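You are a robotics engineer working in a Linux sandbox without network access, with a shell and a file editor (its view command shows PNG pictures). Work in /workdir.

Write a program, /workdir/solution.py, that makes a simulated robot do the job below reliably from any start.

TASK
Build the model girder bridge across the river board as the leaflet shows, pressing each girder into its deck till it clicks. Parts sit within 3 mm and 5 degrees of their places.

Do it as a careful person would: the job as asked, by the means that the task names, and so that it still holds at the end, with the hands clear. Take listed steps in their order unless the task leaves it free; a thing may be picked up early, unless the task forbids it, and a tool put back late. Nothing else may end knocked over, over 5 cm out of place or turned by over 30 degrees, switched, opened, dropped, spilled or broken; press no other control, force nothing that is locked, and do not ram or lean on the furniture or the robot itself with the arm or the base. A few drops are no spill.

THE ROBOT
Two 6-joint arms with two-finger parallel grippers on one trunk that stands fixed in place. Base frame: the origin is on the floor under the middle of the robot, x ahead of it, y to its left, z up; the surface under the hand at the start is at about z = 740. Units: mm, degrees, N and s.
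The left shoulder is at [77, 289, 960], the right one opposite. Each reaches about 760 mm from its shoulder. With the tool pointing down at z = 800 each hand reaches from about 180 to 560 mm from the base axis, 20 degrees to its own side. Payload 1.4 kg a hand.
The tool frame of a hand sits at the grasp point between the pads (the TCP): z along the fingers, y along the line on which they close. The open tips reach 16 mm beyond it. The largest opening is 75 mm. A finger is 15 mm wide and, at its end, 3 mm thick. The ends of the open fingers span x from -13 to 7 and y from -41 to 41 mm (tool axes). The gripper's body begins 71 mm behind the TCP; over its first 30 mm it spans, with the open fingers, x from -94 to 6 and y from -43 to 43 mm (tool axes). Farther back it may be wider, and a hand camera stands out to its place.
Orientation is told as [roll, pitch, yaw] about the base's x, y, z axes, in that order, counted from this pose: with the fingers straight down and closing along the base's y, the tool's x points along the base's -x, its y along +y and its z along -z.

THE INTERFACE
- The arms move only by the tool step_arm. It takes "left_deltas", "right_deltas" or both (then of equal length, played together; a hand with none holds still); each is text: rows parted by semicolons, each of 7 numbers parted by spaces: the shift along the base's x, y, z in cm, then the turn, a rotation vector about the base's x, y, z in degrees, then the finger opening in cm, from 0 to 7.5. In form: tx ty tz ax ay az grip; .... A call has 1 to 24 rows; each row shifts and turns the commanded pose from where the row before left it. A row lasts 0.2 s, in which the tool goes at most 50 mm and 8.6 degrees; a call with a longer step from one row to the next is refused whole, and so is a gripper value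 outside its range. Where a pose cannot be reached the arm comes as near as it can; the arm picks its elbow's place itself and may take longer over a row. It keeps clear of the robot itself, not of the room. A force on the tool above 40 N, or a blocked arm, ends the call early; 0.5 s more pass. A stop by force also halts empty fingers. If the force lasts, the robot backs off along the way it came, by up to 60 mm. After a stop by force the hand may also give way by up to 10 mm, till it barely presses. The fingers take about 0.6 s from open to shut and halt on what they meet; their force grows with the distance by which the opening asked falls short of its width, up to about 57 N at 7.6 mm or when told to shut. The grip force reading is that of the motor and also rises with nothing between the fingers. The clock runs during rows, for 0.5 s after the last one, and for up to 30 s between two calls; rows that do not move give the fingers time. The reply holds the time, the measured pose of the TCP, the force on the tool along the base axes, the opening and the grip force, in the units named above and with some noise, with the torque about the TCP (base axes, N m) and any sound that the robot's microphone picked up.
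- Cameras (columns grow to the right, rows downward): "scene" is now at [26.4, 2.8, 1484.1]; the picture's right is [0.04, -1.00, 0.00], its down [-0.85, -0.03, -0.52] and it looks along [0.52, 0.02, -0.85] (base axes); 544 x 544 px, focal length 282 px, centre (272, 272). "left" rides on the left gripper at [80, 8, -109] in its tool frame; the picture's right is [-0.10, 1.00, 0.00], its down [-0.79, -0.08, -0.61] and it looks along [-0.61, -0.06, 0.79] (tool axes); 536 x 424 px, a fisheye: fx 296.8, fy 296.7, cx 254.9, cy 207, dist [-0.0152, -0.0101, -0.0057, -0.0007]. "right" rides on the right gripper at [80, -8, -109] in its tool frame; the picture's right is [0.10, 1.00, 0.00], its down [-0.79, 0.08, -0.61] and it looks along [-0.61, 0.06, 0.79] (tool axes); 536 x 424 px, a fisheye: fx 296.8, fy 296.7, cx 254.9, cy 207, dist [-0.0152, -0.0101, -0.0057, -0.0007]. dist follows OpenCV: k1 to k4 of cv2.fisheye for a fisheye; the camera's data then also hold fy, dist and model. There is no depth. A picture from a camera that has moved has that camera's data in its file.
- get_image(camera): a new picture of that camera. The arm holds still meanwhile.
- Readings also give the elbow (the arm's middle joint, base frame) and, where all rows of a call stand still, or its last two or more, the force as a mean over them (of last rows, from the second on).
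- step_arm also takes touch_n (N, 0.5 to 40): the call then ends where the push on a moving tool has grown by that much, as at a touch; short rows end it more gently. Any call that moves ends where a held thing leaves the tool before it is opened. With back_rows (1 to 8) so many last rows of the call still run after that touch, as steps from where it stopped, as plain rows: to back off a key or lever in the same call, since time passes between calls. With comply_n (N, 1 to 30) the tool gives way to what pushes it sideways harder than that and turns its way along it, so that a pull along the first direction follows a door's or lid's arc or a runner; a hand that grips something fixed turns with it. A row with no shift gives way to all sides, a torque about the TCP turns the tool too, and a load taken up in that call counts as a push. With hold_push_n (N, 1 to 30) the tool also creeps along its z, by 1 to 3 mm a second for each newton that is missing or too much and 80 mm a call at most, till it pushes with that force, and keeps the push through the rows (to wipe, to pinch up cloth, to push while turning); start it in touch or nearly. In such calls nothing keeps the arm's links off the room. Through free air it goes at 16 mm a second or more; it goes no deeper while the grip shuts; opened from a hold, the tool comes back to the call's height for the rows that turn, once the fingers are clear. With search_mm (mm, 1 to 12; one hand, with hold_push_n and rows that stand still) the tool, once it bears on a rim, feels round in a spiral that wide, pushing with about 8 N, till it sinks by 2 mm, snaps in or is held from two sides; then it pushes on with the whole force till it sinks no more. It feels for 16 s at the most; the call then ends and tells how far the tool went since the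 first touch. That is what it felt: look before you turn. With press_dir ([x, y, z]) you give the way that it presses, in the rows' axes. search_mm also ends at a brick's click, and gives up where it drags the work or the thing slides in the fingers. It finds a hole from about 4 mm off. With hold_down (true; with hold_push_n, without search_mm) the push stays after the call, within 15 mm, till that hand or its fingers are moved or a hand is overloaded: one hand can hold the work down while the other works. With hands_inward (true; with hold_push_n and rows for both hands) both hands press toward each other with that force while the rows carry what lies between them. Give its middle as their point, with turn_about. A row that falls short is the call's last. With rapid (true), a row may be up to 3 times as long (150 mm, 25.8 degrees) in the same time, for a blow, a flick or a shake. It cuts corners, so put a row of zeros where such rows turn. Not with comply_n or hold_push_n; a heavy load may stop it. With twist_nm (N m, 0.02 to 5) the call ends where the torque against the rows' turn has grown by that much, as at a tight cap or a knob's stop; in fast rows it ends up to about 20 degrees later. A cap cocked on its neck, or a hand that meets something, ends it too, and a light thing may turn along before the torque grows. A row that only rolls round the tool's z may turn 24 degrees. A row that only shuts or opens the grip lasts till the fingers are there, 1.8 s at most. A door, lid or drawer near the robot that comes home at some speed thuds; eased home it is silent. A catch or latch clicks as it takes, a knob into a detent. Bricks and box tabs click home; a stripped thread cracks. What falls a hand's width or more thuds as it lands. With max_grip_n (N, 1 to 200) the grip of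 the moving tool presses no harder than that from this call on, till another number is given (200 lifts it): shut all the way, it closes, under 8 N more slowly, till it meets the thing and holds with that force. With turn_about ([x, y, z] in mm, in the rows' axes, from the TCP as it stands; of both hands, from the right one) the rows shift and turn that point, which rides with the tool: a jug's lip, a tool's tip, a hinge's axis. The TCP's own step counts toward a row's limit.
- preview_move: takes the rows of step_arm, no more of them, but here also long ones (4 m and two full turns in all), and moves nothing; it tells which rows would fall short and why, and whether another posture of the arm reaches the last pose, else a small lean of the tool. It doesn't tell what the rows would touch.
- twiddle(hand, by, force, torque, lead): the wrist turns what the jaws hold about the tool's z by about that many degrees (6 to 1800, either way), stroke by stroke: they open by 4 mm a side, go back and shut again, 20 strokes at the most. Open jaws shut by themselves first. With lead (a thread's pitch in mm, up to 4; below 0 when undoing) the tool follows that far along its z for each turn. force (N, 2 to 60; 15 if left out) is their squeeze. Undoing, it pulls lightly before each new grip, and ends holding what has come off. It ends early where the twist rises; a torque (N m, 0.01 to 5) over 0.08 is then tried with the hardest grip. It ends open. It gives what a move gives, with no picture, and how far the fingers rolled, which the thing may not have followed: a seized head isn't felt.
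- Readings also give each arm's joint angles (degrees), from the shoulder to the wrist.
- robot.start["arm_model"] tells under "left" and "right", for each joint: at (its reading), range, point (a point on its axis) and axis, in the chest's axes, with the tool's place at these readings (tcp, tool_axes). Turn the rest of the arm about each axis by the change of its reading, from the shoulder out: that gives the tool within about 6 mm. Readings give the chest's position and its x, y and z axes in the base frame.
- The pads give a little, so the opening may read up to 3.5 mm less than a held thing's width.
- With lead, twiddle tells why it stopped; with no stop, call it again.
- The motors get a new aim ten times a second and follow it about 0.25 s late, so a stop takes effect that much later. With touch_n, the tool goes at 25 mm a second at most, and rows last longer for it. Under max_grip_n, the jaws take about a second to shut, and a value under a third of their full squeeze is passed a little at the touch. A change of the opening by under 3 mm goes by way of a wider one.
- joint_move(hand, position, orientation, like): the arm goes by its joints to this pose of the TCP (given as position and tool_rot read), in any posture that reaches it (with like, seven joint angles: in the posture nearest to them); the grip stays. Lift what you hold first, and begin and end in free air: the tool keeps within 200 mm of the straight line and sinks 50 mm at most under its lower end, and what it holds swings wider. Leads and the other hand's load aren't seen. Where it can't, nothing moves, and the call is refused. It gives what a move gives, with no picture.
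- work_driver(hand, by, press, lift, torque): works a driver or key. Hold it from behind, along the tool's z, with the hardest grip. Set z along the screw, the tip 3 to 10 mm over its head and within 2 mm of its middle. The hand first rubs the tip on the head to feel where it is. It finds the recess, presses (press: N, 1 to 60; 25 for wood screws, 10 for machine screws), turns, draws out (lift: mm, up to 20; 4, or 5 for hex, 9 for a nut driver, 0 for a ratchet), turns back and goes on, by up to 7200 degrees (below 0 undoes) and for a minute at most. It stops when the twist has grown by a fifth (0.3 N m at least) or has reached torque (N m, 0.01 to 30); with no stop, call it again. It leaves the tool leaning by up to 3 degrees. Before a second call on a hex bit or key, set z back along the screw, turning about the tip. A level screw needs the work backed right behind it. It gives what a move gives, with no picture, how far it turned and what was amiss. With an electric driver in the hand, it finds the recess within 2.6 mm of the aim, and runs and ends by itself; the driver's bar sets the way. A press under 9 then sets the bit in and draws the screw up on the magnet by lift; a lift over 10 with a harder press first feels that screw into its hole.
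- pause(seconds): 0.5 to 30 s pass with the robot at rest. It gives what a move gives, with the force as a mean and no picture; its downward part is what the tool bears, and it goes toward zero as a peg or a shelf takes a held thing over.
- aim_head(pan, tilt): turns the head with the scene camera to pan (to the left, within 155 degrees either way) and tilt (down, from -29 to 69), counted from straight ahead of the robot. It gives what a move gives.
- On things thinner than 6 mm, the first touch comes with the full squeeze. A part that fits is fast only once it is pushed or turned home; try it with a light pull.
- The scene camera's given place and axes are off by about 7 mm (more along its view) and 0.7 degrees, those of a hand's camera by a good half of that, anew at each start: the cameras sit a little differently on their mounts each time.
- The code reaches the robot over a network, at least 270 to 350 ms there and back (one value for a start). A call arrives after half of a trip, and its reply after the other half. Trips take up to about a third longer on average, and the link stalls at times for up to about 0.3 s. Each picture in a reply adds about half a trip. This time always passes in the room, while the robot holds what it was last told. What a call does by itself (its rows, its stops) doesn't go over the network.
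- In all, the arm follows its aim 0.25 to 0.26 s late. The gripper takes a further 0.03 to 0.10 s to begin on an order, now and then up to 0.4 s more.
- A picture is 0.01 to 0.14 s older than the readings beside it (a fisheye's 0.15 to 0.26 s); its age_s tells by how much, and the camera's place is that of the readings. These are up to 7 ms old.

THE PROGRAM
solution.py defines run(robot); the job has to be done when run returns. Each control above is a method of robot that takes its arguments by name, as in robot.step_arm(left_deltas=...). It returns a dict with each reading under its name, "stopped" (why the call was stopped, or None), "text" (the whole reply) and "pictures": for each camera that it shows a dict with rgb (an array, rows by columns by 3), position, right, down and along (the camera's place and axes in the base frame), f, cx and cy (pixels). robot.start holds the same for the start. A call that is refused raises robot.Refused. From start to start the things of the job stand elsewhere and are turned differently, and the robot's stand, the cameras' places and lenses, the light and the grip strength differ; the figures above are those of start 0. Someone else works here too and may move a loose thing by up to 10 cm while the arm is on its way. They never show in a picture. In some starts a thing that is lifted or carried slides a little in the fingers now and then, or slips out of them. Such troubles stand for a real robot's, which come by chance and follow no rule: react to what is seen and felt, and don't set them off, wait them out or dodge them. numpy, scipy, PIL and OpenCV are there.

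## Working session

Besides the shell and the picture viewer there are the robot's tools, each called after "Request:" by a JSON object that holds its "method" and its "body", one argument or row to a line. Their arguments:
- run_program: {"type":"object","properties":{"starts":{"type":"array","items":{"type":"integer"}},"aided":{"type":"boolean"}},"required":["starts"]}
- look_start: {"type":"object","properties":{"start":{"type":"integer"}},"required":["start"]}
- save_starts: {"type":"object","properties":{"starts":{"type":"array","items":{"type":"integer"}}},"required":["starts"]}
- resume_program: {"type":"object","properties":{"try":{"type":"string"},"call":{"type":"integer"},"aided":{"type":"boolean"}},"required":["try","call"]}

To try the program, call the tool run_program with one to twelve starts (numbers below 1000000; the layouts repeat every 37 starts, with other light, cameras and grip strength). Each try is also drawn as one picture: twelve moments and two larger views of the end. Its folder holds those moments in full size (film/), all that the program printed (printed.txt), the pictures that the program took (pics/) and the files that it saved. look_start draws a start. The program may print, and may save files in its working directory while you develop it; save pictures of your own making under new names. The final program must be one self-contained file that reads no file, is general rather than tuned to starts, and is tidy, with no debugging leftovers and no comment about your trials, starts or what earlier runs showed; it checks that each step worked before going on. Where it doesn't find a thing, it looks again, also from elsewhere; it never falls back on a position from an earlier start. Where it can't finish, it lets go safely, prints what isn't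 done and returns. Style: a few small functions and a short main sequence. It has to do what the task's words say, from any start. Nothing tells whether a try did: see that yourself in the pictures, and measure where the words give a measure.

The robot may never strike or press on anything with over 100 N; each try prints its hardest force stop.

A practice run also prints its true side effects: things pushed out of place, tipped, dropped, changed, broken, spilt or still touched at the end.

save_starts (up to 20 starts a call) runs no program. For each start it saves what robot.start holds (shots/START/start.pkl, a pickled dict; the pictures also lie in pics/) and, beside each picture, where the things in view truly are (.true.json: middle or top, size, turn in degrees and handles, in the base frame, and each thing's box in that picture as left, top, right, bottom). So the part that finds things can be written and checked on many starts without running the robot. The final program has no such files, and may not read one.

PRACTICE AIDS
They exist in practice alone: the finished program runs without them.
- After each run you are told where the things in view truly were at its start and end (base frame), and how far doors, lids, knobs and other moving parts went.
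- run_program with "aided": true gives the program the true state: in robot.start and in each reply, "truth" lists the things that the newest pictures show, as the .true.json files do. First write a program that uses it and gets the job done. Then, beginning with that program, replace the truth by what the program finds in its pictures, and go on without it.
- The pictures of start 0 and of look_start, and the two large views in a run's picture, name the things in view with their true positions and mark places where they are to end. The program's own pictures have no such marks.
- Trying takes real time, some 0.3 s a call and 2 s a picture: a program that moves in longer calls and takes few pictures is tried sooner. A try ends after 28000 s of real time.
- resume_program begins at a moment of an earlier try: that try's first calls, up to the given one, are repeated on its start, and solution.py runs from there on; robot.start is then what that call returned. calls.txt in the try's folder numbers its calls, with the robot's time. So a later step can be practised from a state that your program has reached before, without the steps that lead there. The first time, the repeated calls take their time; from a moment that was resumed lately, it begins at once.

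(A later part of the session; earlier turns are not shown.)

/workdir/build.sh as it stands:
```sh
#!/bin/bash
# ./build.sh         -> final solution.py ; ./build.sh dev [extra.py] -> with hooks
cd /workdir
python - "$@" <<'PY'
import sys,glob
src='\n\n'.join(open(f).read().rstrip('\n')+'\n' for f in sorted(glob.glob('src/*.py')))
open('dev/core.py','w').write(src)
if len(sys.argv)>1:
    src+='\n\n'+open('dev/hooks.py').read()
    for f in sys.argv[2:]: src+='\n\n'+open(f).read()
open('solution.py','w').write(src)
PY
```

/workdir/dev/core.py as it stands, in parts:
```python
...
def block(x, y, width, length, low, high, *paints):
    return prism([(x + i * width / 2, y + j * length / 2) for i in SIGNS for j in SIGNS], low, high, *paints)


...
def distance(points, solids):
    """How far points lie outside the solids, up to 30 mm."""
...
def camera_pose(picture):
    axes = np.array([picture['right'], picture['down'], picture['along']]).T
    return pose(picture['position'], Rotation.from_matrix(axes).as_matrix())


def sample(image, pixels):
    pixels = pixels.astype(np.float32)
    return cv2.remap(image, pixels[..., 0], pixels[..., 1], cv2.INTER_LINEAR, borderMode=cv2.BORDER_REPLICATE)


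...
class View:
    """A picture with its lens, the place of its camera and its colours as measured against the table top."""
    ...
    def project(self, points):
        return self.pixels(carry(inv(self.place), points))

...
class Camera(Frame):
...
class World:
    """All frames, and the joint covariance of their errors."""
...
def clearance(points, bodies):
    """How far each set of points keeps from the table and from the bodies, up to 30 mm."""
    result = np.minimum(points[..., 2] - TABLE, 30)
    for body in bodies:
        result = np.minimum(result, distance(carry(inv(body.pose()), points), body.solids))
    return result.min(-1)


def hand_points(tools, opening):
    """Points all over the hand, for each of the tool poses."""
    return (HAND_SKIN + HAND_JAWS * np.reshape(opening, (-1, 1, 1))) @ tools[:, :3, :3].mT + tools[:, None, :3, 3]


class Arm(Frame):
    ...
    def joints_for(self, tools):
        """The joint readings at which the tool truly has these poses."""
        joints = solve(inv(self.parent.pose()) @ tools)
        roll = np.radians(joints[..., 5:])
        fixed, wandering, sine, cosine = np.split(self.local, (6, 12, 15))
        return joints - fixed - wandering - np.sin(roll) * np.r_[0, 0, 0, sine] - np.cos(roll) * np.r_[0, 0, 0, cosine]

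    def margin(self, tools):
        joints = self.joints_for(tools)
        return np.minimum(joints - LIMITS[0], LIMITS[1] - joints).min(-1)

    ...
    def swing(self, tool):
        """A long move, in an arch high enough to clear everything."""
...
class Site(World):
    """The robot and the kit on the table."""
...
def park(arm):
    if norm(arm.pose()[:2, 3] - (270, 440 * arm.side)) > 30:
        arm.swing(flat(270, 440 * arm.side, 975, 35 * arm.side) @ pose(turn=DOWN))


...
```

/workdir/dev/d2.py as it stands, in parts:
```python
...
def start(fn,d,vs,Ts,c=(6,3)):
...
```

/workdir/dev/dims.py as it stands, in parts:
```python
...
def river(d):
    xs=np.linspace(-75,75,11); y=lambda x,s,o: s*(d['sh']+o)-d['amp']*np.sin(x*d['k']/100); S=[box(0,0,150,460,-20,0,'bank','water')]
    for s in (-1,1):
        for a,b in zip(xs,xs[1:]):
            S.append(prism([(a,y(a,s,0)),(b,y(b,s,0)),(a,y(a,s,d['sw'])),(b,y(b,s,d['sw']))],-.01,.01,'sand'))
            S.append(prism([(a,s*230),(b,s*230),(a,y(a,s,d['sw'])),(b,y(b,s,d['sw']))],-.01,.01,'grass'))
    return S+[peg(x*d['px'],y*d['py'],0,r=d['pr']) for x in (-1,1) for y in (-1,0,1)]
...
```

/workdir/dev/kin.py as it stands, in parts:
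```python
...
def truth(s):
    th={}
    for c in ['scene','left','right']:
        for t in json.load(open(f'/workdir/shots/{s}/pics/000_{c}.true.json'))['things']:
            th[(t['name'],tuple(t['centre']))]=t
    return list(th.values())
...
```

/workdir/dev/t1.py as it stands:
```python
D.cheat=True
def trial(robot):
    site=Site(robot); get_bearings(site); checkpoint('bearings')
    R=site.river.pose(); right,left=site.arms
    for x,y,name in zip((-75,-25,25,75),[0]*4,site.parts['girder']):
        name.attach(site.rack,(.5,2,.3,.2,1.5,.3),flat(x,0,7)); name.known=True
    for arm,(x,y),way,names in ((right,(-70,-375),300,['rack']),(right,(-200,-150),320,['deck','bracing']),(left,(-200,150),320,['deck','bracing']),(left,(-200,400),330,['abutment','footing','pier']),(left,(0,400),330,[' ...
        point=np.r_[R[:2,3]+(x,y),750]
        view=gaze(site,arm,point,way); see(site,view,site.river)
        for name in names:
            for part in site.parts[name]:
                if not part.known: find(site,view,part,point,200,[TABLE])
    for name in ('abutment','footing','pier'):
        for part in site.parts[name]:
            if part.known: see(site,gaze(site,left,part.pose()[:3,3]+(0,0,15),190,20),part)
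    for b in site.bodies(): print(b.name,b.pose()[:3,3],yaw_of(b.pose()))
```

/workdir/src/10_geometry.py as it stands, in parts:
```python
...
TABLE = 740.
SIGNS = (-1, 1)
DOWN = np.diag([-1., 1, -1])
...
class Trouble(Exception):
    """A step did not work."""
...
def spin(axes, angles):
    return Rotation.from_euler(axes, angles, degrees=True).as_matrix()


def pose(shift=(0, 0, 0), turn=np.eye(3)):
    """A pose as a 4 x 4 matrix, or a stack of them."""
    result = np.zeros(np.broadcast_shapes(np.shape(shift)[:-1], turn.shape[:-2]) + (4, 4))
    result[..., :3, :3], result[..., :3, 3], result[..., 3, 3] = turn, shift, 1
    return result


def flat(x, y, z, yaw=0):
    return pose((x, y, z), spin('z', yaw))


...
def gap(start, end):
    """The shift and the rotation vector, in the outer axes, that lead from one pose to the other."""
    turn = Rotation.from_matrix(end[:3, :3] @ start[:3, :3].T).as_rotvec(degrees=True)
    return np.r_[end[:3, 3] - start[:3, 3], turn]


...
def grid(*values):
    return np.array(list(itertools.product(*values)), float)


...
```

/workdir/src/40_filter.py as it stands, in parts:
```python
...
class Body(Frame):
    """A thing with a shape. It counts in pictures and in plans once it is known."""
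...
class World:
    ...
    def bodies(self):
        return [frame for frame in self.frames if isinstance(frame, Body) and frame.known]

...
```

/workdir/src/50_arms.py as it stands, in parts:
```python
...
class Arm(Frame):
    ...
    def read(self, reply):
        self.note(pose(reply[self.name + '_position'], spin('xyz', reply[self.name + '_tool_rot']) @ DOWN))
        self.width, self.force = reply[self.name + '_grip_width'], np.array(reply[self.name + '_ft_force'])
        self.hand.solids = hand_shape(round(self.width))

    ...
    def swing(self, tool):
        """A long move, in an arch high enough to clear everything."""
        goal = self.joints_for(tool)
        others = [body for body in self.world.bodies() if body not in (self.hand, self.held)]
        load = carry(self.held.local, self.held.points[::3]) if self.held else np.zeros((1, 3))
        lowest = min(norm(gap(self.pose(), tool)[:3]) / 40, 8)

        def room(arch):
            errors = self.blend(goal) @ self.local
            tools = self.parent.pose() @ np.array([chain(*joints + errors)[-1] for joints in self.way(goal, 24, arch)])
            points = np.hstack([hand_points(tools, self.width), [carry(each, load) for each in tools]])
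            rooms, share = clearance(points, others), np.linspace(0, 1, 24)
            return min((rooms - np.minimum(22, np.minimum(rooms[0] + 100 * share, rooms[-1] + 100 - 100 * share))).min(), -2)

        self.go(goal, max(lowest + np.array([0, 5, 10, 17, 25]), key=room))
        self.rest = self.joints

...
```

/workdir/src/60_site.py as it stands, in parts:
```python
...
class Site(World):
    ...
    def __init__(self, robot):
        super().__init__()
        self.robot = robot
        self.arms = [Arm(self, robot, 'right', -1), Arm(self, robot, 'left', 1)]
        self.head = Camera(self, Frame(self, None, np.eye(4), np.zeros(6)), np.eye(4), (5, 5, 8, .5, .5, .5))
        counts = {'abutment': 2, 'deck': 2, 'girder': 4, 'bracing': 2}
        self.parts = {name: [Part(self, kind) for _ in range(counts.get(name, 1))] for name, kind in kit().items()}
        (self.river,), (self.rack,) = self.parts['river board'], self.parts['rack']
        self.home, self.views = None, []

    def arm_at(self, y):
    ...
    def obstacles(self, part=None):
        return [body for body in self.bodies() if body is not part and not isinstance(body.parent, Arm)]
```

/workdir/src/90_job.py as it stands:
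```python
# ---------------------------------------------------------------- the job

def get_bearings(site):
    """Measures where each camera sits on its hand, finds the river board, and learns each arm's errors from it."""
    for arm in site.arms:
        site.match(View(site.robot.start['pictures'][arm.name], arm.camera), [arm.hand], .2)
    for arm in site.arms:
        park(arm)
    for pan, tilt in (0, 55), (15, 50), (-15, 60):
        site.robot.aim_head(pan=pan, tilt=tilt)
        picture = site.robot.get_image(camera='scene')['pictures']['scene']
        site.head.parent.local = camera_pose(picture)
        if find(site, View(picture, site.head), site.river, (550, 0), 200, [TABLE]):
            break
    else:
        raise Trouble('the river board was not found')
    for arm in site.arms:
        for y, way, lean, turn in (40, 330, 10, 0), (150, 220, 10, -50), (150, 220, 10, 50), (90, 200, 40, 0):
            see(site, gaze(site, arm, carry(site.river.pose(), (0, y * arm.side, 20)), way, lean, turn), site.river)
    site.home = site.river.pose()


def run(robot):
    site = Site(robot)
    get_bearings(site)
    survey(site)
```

View /workdir/v/a.png

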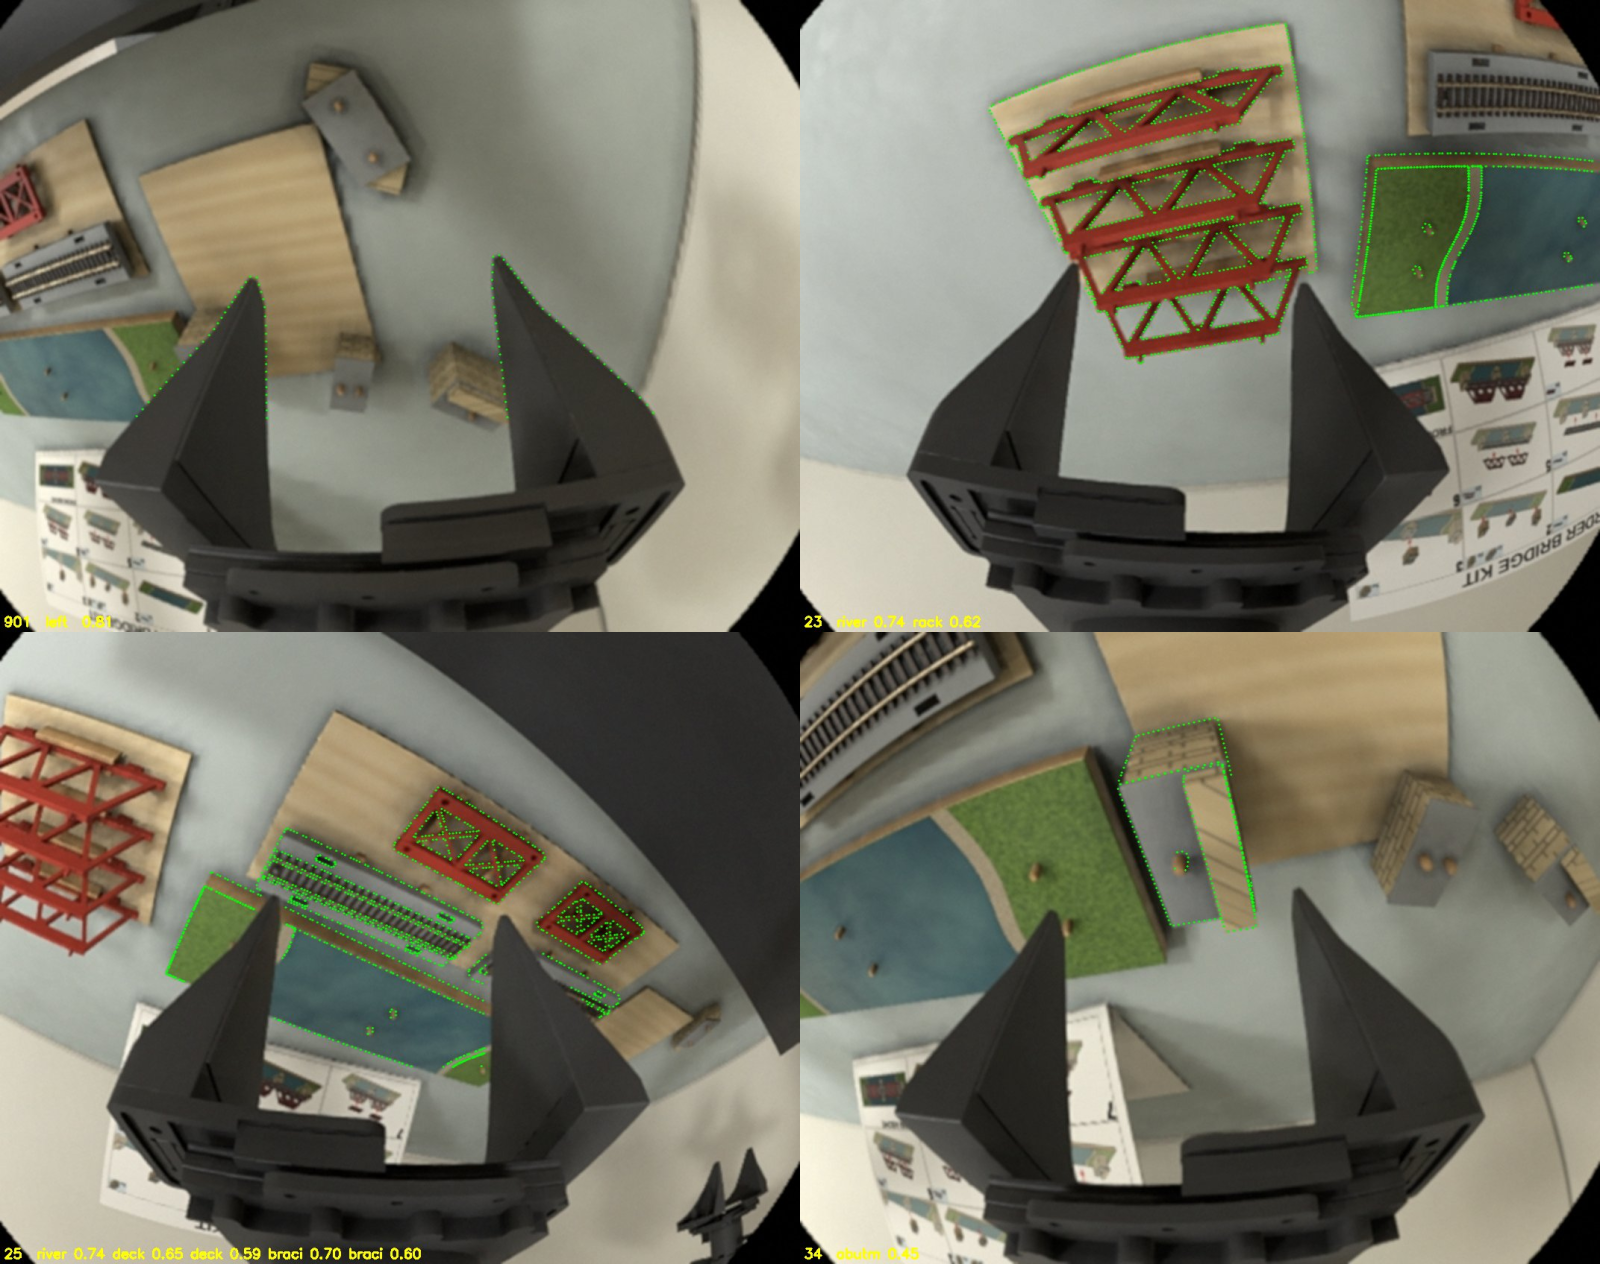

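```bash
cd /workdir; cat > dev/t2.py <<'EOF'
def trial(robot):
    site=Site(robot)
    for a in site.arms: park(a)
    arm=site.arms[1]; out=[]
    arm.swing(flat(330,330,950,0)@pose(turn=DOWN))
    for x,y,z,lean,turn in grid((170,200,230,260,290,320),(150,350,520),(770,850,930),(-20,0,25),(0,90)):
        T=pose((x,y,z),spin('yz',[-lean,np.degrees(np.arctan2(y-300,x-60))*.5+turn])@DOWN)
        if arm.margin(T)<0: continue
        g=gap(arm.pose(),T)/(10,10,10,1,1,1)
        r=robot.r.preview_move(left_deltas=' '.join('%.3f'%v for v in g)+' 7.5')
        out.append((x,y,z,lean,turn,T,arm.joints_for(T),r['text']))
    _pk.dump(out,open('prev.pkl','wb'))
    for o in out[::25]: print(o[:5],o[7])
EOF
./build.sh dev dev/t2.py
```

```text
(no output)
```

Request:
{"method": "run_program", "body": {
  "starts": [18]
}}

```text
start 18: the program ran to its end; ended at 127 s after 308 calls; force stops 0; side effects: none; picture: runs/011_start18/film.png
truly, at the start (base frame, mm): river board middle [488.0, -24.0, 755.0], turned -90.0 degrees; stone abutment middle [452.0, 248.0, 779.0], turned 91.0 degrees; stone abutment middle [523.0, 480.0, 773.0], turned 140.0 degrees; pointed pier footing middle [275.0, 410.0, 754.0], turned 113.0 degrees; stone pier middle [494.0, 368.0, 768.0], turned -107.0 degrees; top bracing middle [264.0, -98.0, 757.0], turned -86.0 degrees; top bracing middle [255.0, 52.0, 757.0], turned -86.0 degrees; bridge deck middle [352.0, -126.0, 760.0], turned -86.0 degrees; bridge deck middle [339.0, 90.0, 760.0], turned -86.0 degrees; lattice girder middle [347.0, -399.0, 787.0], turned -85.0 degrees; lattice girder middle [397.0, -395.0, 787.0], turned -85.0 degrees; lattice girder middle [447.0, -391.0, 787.0], turned -85.0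 degrees; lattice girder middle [497.0, -387.0, 787.0], turned -85.0 degrees; masonry board middle [389.0, 308.0, 743.0], turned -87.0 degrees; deck board middle [303.0, -21.0, 746.0], turned -86.0 degrees; girder board middle [422.0, -393.0, 750.0], turned -85.0 degrees
truly, at the end (base frame, mm): river board middle [488.0, -24.0, 755.0], turned -90.0 degrees; stone abutment middle [452.0, 248.0, 779.0], turned 91.0 degrees; stone abutment middle [523.0, 480.0, 773.0], turned 140.0 degrees; pointed pier footing middle [275.0, 410.0, 754.0], turned 113.0 degrees; stone pier middle [494.0, 368.0, 768.0], turned -107.0 degrees; top bracing middle [264.0, -98.0, 757.0], turned -86.0 degrees; top bracing middle [255.0, 52.0, 757.0], turned -86.0 degrees; bridge deck middle [352.0, -126.0, 760.0], turned -86.0 degrees; bridge deck middle [339.0, 90.0, 760.0], turned -86.0 degrees; lattice girder middle [347.0, -399.0, 787.0], turned -85.0 degrees; lattice girder middle [397.0, -395.0, 787.0], turned -85.0 degrees; lattice girder middle [447.0, -391.0, 787.0], turned -85.0 degrees; lattice girder middle [497.0, -387.0, 787.0], turned -85.0 degrees; masonry board middle [389.0, 308.0, 743.0], turned -87.0 degrees; girder board middle [422.0, -393.0, 750.0], turned -85.0 degrees; deck board middle [303.0, -21.0, 746.0], turned -86.0 degrees
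 -0.5 -0.   0.   0.2] q [ 5. 10. 11. 70.  0.  5.]
(np.float64(170.0), np.float64(150.0), np.float64(770.0), np.float64(-20.0), np.float64(0.0)) left hand would fall short: row 1 (row 1: the arm would meet the robot's body; short by 28.0 mm and 3.0 degrees; no clear posture reaches the last pose from here; it does with the tool turned by [13.0, 27.0, 0.0] degrees about the base axes)
(np.float64(170.0), np.float64(350.0), np.float64(850.0), np.float64(25.0), np.float64(90.0)) left hand would fall short: row 1 (row 1: the arm would meet the robot's body; short by 41.0 mm and 22.0 degrees; no clear posture reaches the last pose from here)
(np.float64(200.0), np.float64(150.0), np.float64(770.0), np.float64(-20.0), np.float64(0.0)) every row is in reach
(np.float64(200.0), np.float64(350.0), np.float64(850.0), np.float64(25.0), np.float64(90.0)) left hand would fall short: row 1 (row 1: the arm would meet the robot's body; short by 9.0 mm and 5.0 degrees; no clear posture reaches the last pose from here)
(np.float64(230.0), np.float64(150.0), np.float64(770.0), np.float64(-20.0), np.float64(0.0)) every row is in reach
(np.float64(230.0), np.float64(350.0), np.float64(850.0), np.float64(25.0), np.float64(0.0)) left hand would fall short: row 1 (row 1: the arm would meet the robot's body; short by 35.0 mm and 7.0 degrees; no clear posture reaches the last pose from here; it does with the tool turned by [-13.0, -2.0, -6.0] degrees about the base axes)
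(np.float64(230.0), np.float64(520.0), np.float64(930.0), np.float64(25.0), np.float64(90.0)) every row is in reach
(np.float64(260.0), np.float64(350.0), np.float64(850.0), np.float64(0.0), np.float64(90.0)) every row is in reach
(np.float64(260.0), np.float64(520.0), np.float64(930.0), np.float64(25.0), np.float64(90.0)) every row is in reach
(np.float64(290.0), np.float64(350.0), np.float64(850.0), np.float64(-20.0), np.float64(0.0)) every row is in reach
(np.float64(290.0), np.float64(520.0), np.float64(930.0), np.float64(0.0), np.float64(0.0)) every row is in reach
(np.float64(320.0), np.float64(350.0), np.float64(770.0), np.float64(25.0), np.float64(0.0)) every row is in reach
(np.float64(320.0), np.float64(520.0), np.float64(850.0), np.float64(25.0), np.float64(90.0)) every row is in reach
calls 2 t 6.7 cpu 2
right [0. 0. 0. 0. 0. 0.] [0. 0. 0. 0. 0. 0. 0. 0. 0. 0. 0. 0. 0. 0. 0. 0. 0. 0.] [0. 0. 0. 0. 0. 0.]
left [0. 0. 0. 0. 0. 0.] [0. 0. 0. 0. 0. 0. 0. 0. 0. 0. 0. 0. 0. 0. 0. 0. 0. 0.] [0. 0. 0. 0. 0. 0.]
```

```bash
cd /workdir/dev; python - <<'EOF'
from core import *
import pickle
O=pickle.load(open('../runs/011_start18/prev.pkl','rb'))
for y in (150,350,520):
  for z in (770,850,930):
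    print(y,z,' | '.join('%d/%d '%(l,t)+''.join(next((('.' if 'every' in o[7] else 'X' if 'body' in o[7] else '?') for o in O if o[:5]==(x,y,z,l,t)),' ') for x in (170,200,230,260,290,320)) for l in (-20,0,25) for t in (0,90)))
class B:
    def __init__(s,sol): s.solids=sol
    def pose(s): return np.eye(4)
bad=np.array(['every' not in o[7] for o in O]); T=np.array([o[5] for o in O]); P=hand_points(T,75)
res=[]
for xf in (150,170,190):
 for top in (890,920):
  for bot in (740,800,860):
   for r in (40,60,80):
    for h in (990,1030):
      d=clearance(P+[0,0,0],[B([block(xf-150,0,300,880,bot,top,'black'),block(60,300,2*r,2*r,top,h,'black')])]); d=distance(P,[block(xf-150,0,300,880,bot,top,'black'),block(60,300,2*r,2*r,top,h,'black')]).min(1)
      th=d[bad].max(); res.append(((d[~bad]<=th).sum(),xf,top,bot,r,h,th))
print(bad.sum(),sorted(res)[:6])
EOF
```

```text
150 770 -20/0 X..... | -20/90 XX.... | 0/0 X..... | 0/90 XX.... | 25/0 XXXXX. | 25/90     ..
150 850 -20/0 X..... | -20/90 XX.... | 0/0 X..... | 0/90 XX.... | 25/0 XX.... | 25/90     ..
150 930 -20/0 .....  | -20/90 ...... | 0/0 ...... | 0/90 ...... | 25/0 ...... | 25/90     ..
350 770 -20/0 X..... | -20/90 XXX... | 0/0 X..... | 0/90 XXX... | 25/0   XXX. | 25/90 XXX...
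350 850 -20/0 X..... | -20/90 XX.... | 0/0 XX.... | 0/90 XX.... | 25/0 XXX... | 25/90 XX....
350 930 -20/0 ...... | -20/90 ...... | 0/0 ...... | 0/90 ...... | 25/0 XXX... | 25/90 X.....
520 770 -20/0 ...... | -20/90 ...... | 0/0 ...... | 0/90 ...... | 25/0 ...... | 25/90 ......
520 850 -20/0 ...... | -20/90 ...... | 0/0 ...... | 0/90 ...... | 25/0 ...... | 25/90 ......
520 930 -20/0 ...    | -20/90 ...... | 0/0 ...... | 0/90 ...... | 25/0 ...... | 25/90 ......
49 [(np.int64(15), 190, 890, 800, 80, 990, np.float64(-15.083830237154501)), (np.int64(16), 190, 890, 740, 80, 990, np.float64(-15.238752526712432)), (np.int64(17), 190, 890, 800, 80, 1030, np.float64(-15.083830237154501)), (np.int64(18), 190, 890, 740, 80, 1030, np.float64(-15.238752526712432)), (np.int64(22), 190, 890, 860, 60, 990, np.float64(-3.351734290969148)), (np.int64(22), 190, 890, 860, 80, 990, np.float64(-7.961834596097674))]
```

```bash
cd /workdir/dev; python - <<'EOF'
from core import *
import pickle,kin
ims=[]
for k in (0,2,9,12,26,32):
    s=pickle.load(open(f'../shots/{k}/start.pkl','rb')); p=s['pictures']['scene']
    w=World(); c=Camera(w,None,camera_pose(p),np.zeros(6)); v=View(p,c)
    r=[t for t in kin.truth(k) if 'river' in t['name']][0]['centre']
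    X,Y=np.meshgrid(np.arange(400,-200,-2.),np.arange(400,-400,-2.),indexing='ij')
    im=sample(p['rgb'],v.project(np.dstack([X+r[0],Y+r[1],X*0+740])))
    for x in (100,150,200,250): cv2.line(im,(0,(400-x)//2),(30,(400-x)//2),(255,0,0))
    for y in (-200,0,200): cv2.line(im,((400-y)//2,0),((400-y)//2,20),(255,0,0))
    ims.append(im)
cv2.imwrite('../v/a.png',np.vstack([np.hstack(ims[:3]),np.hstack(ims[3:])])[...,::-1])
EOF
```

```text
(no output)
```

View /workdir/v/a.png

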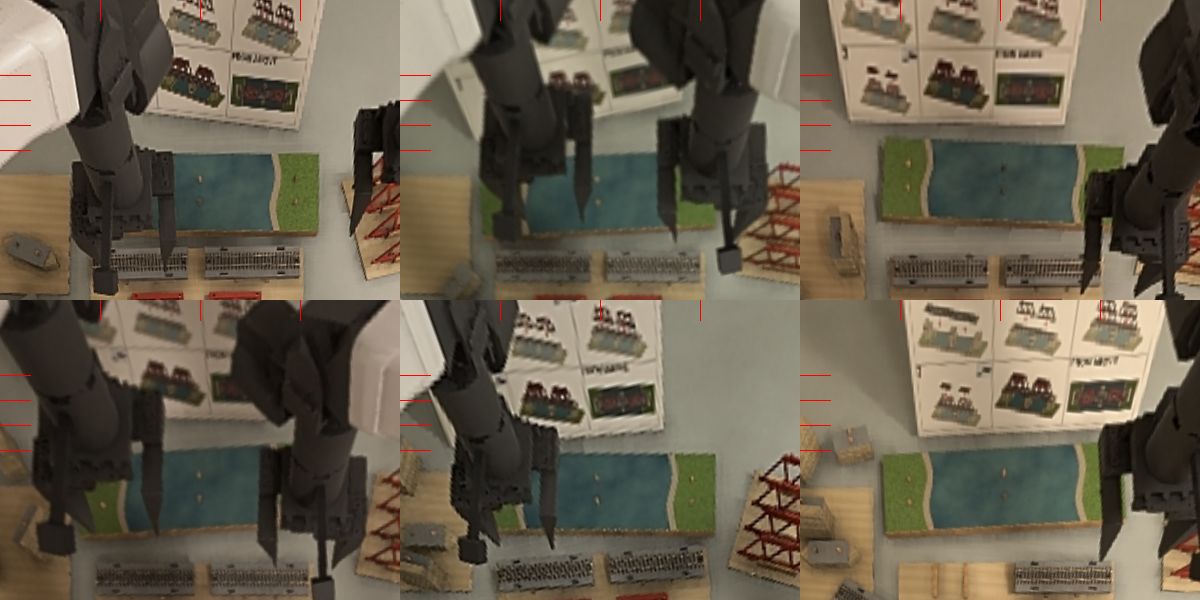

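```bash
cd /workdir; python - <<'EOF'
p='/workdir/src/60_site.py'; s=open(p).read()
s=s.replace("""        self.home, self.views = None, []
""","""        self.stand = Body(self, 'stand', [block(0, 0, 344, 880, 790, 890, 'black')]
                          + [block(60, 300 * side, 130, 130, 890, 990, 'black') for side in SIGNS])
        self.leaflet = Body(self, 'leaflet', [block(220, 0, 200, 460, 0, 300, 'other')])
        self.leaflet.local, self.home = flat(700, 0, TABLE), None
""")
s=s.replace("""        return [body for body in self.bodies() if body is not part and not isinstance(body.parent, Arm)]""",
"""        resting = [body for body in self.bodies() if body is not part and not isinstance(body.parent, Arm)]
        return resting + [self.stand, self.leaflet]""")
open(p,'w').write(s)
p='/workdir/src/50_arms.py'; s=open(p).read()
s=s.replace("""        others = [body for body in self.world.bodies() if body not in (self.hand, self.held)]
""","""        others = self.world.obstacles() + [b for b in self.world.bodies() if isinstance(b.parent, Arm) and b.parent is not self]
""")
open(p,'w').write(s)
p='/workdir/src/90_job.py'; s=open(p).read()
s=s.replace("""        raise Trouble('the river board was not found')
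""","""        raise Trouble('the river board was not found')
    site.leaflet.local = pose(site.river.pose()[:3, 3])
""")
open(p,'w').write(s)
EOF
./build.sh dev dev/t1.py
```

```text
(no output)
```

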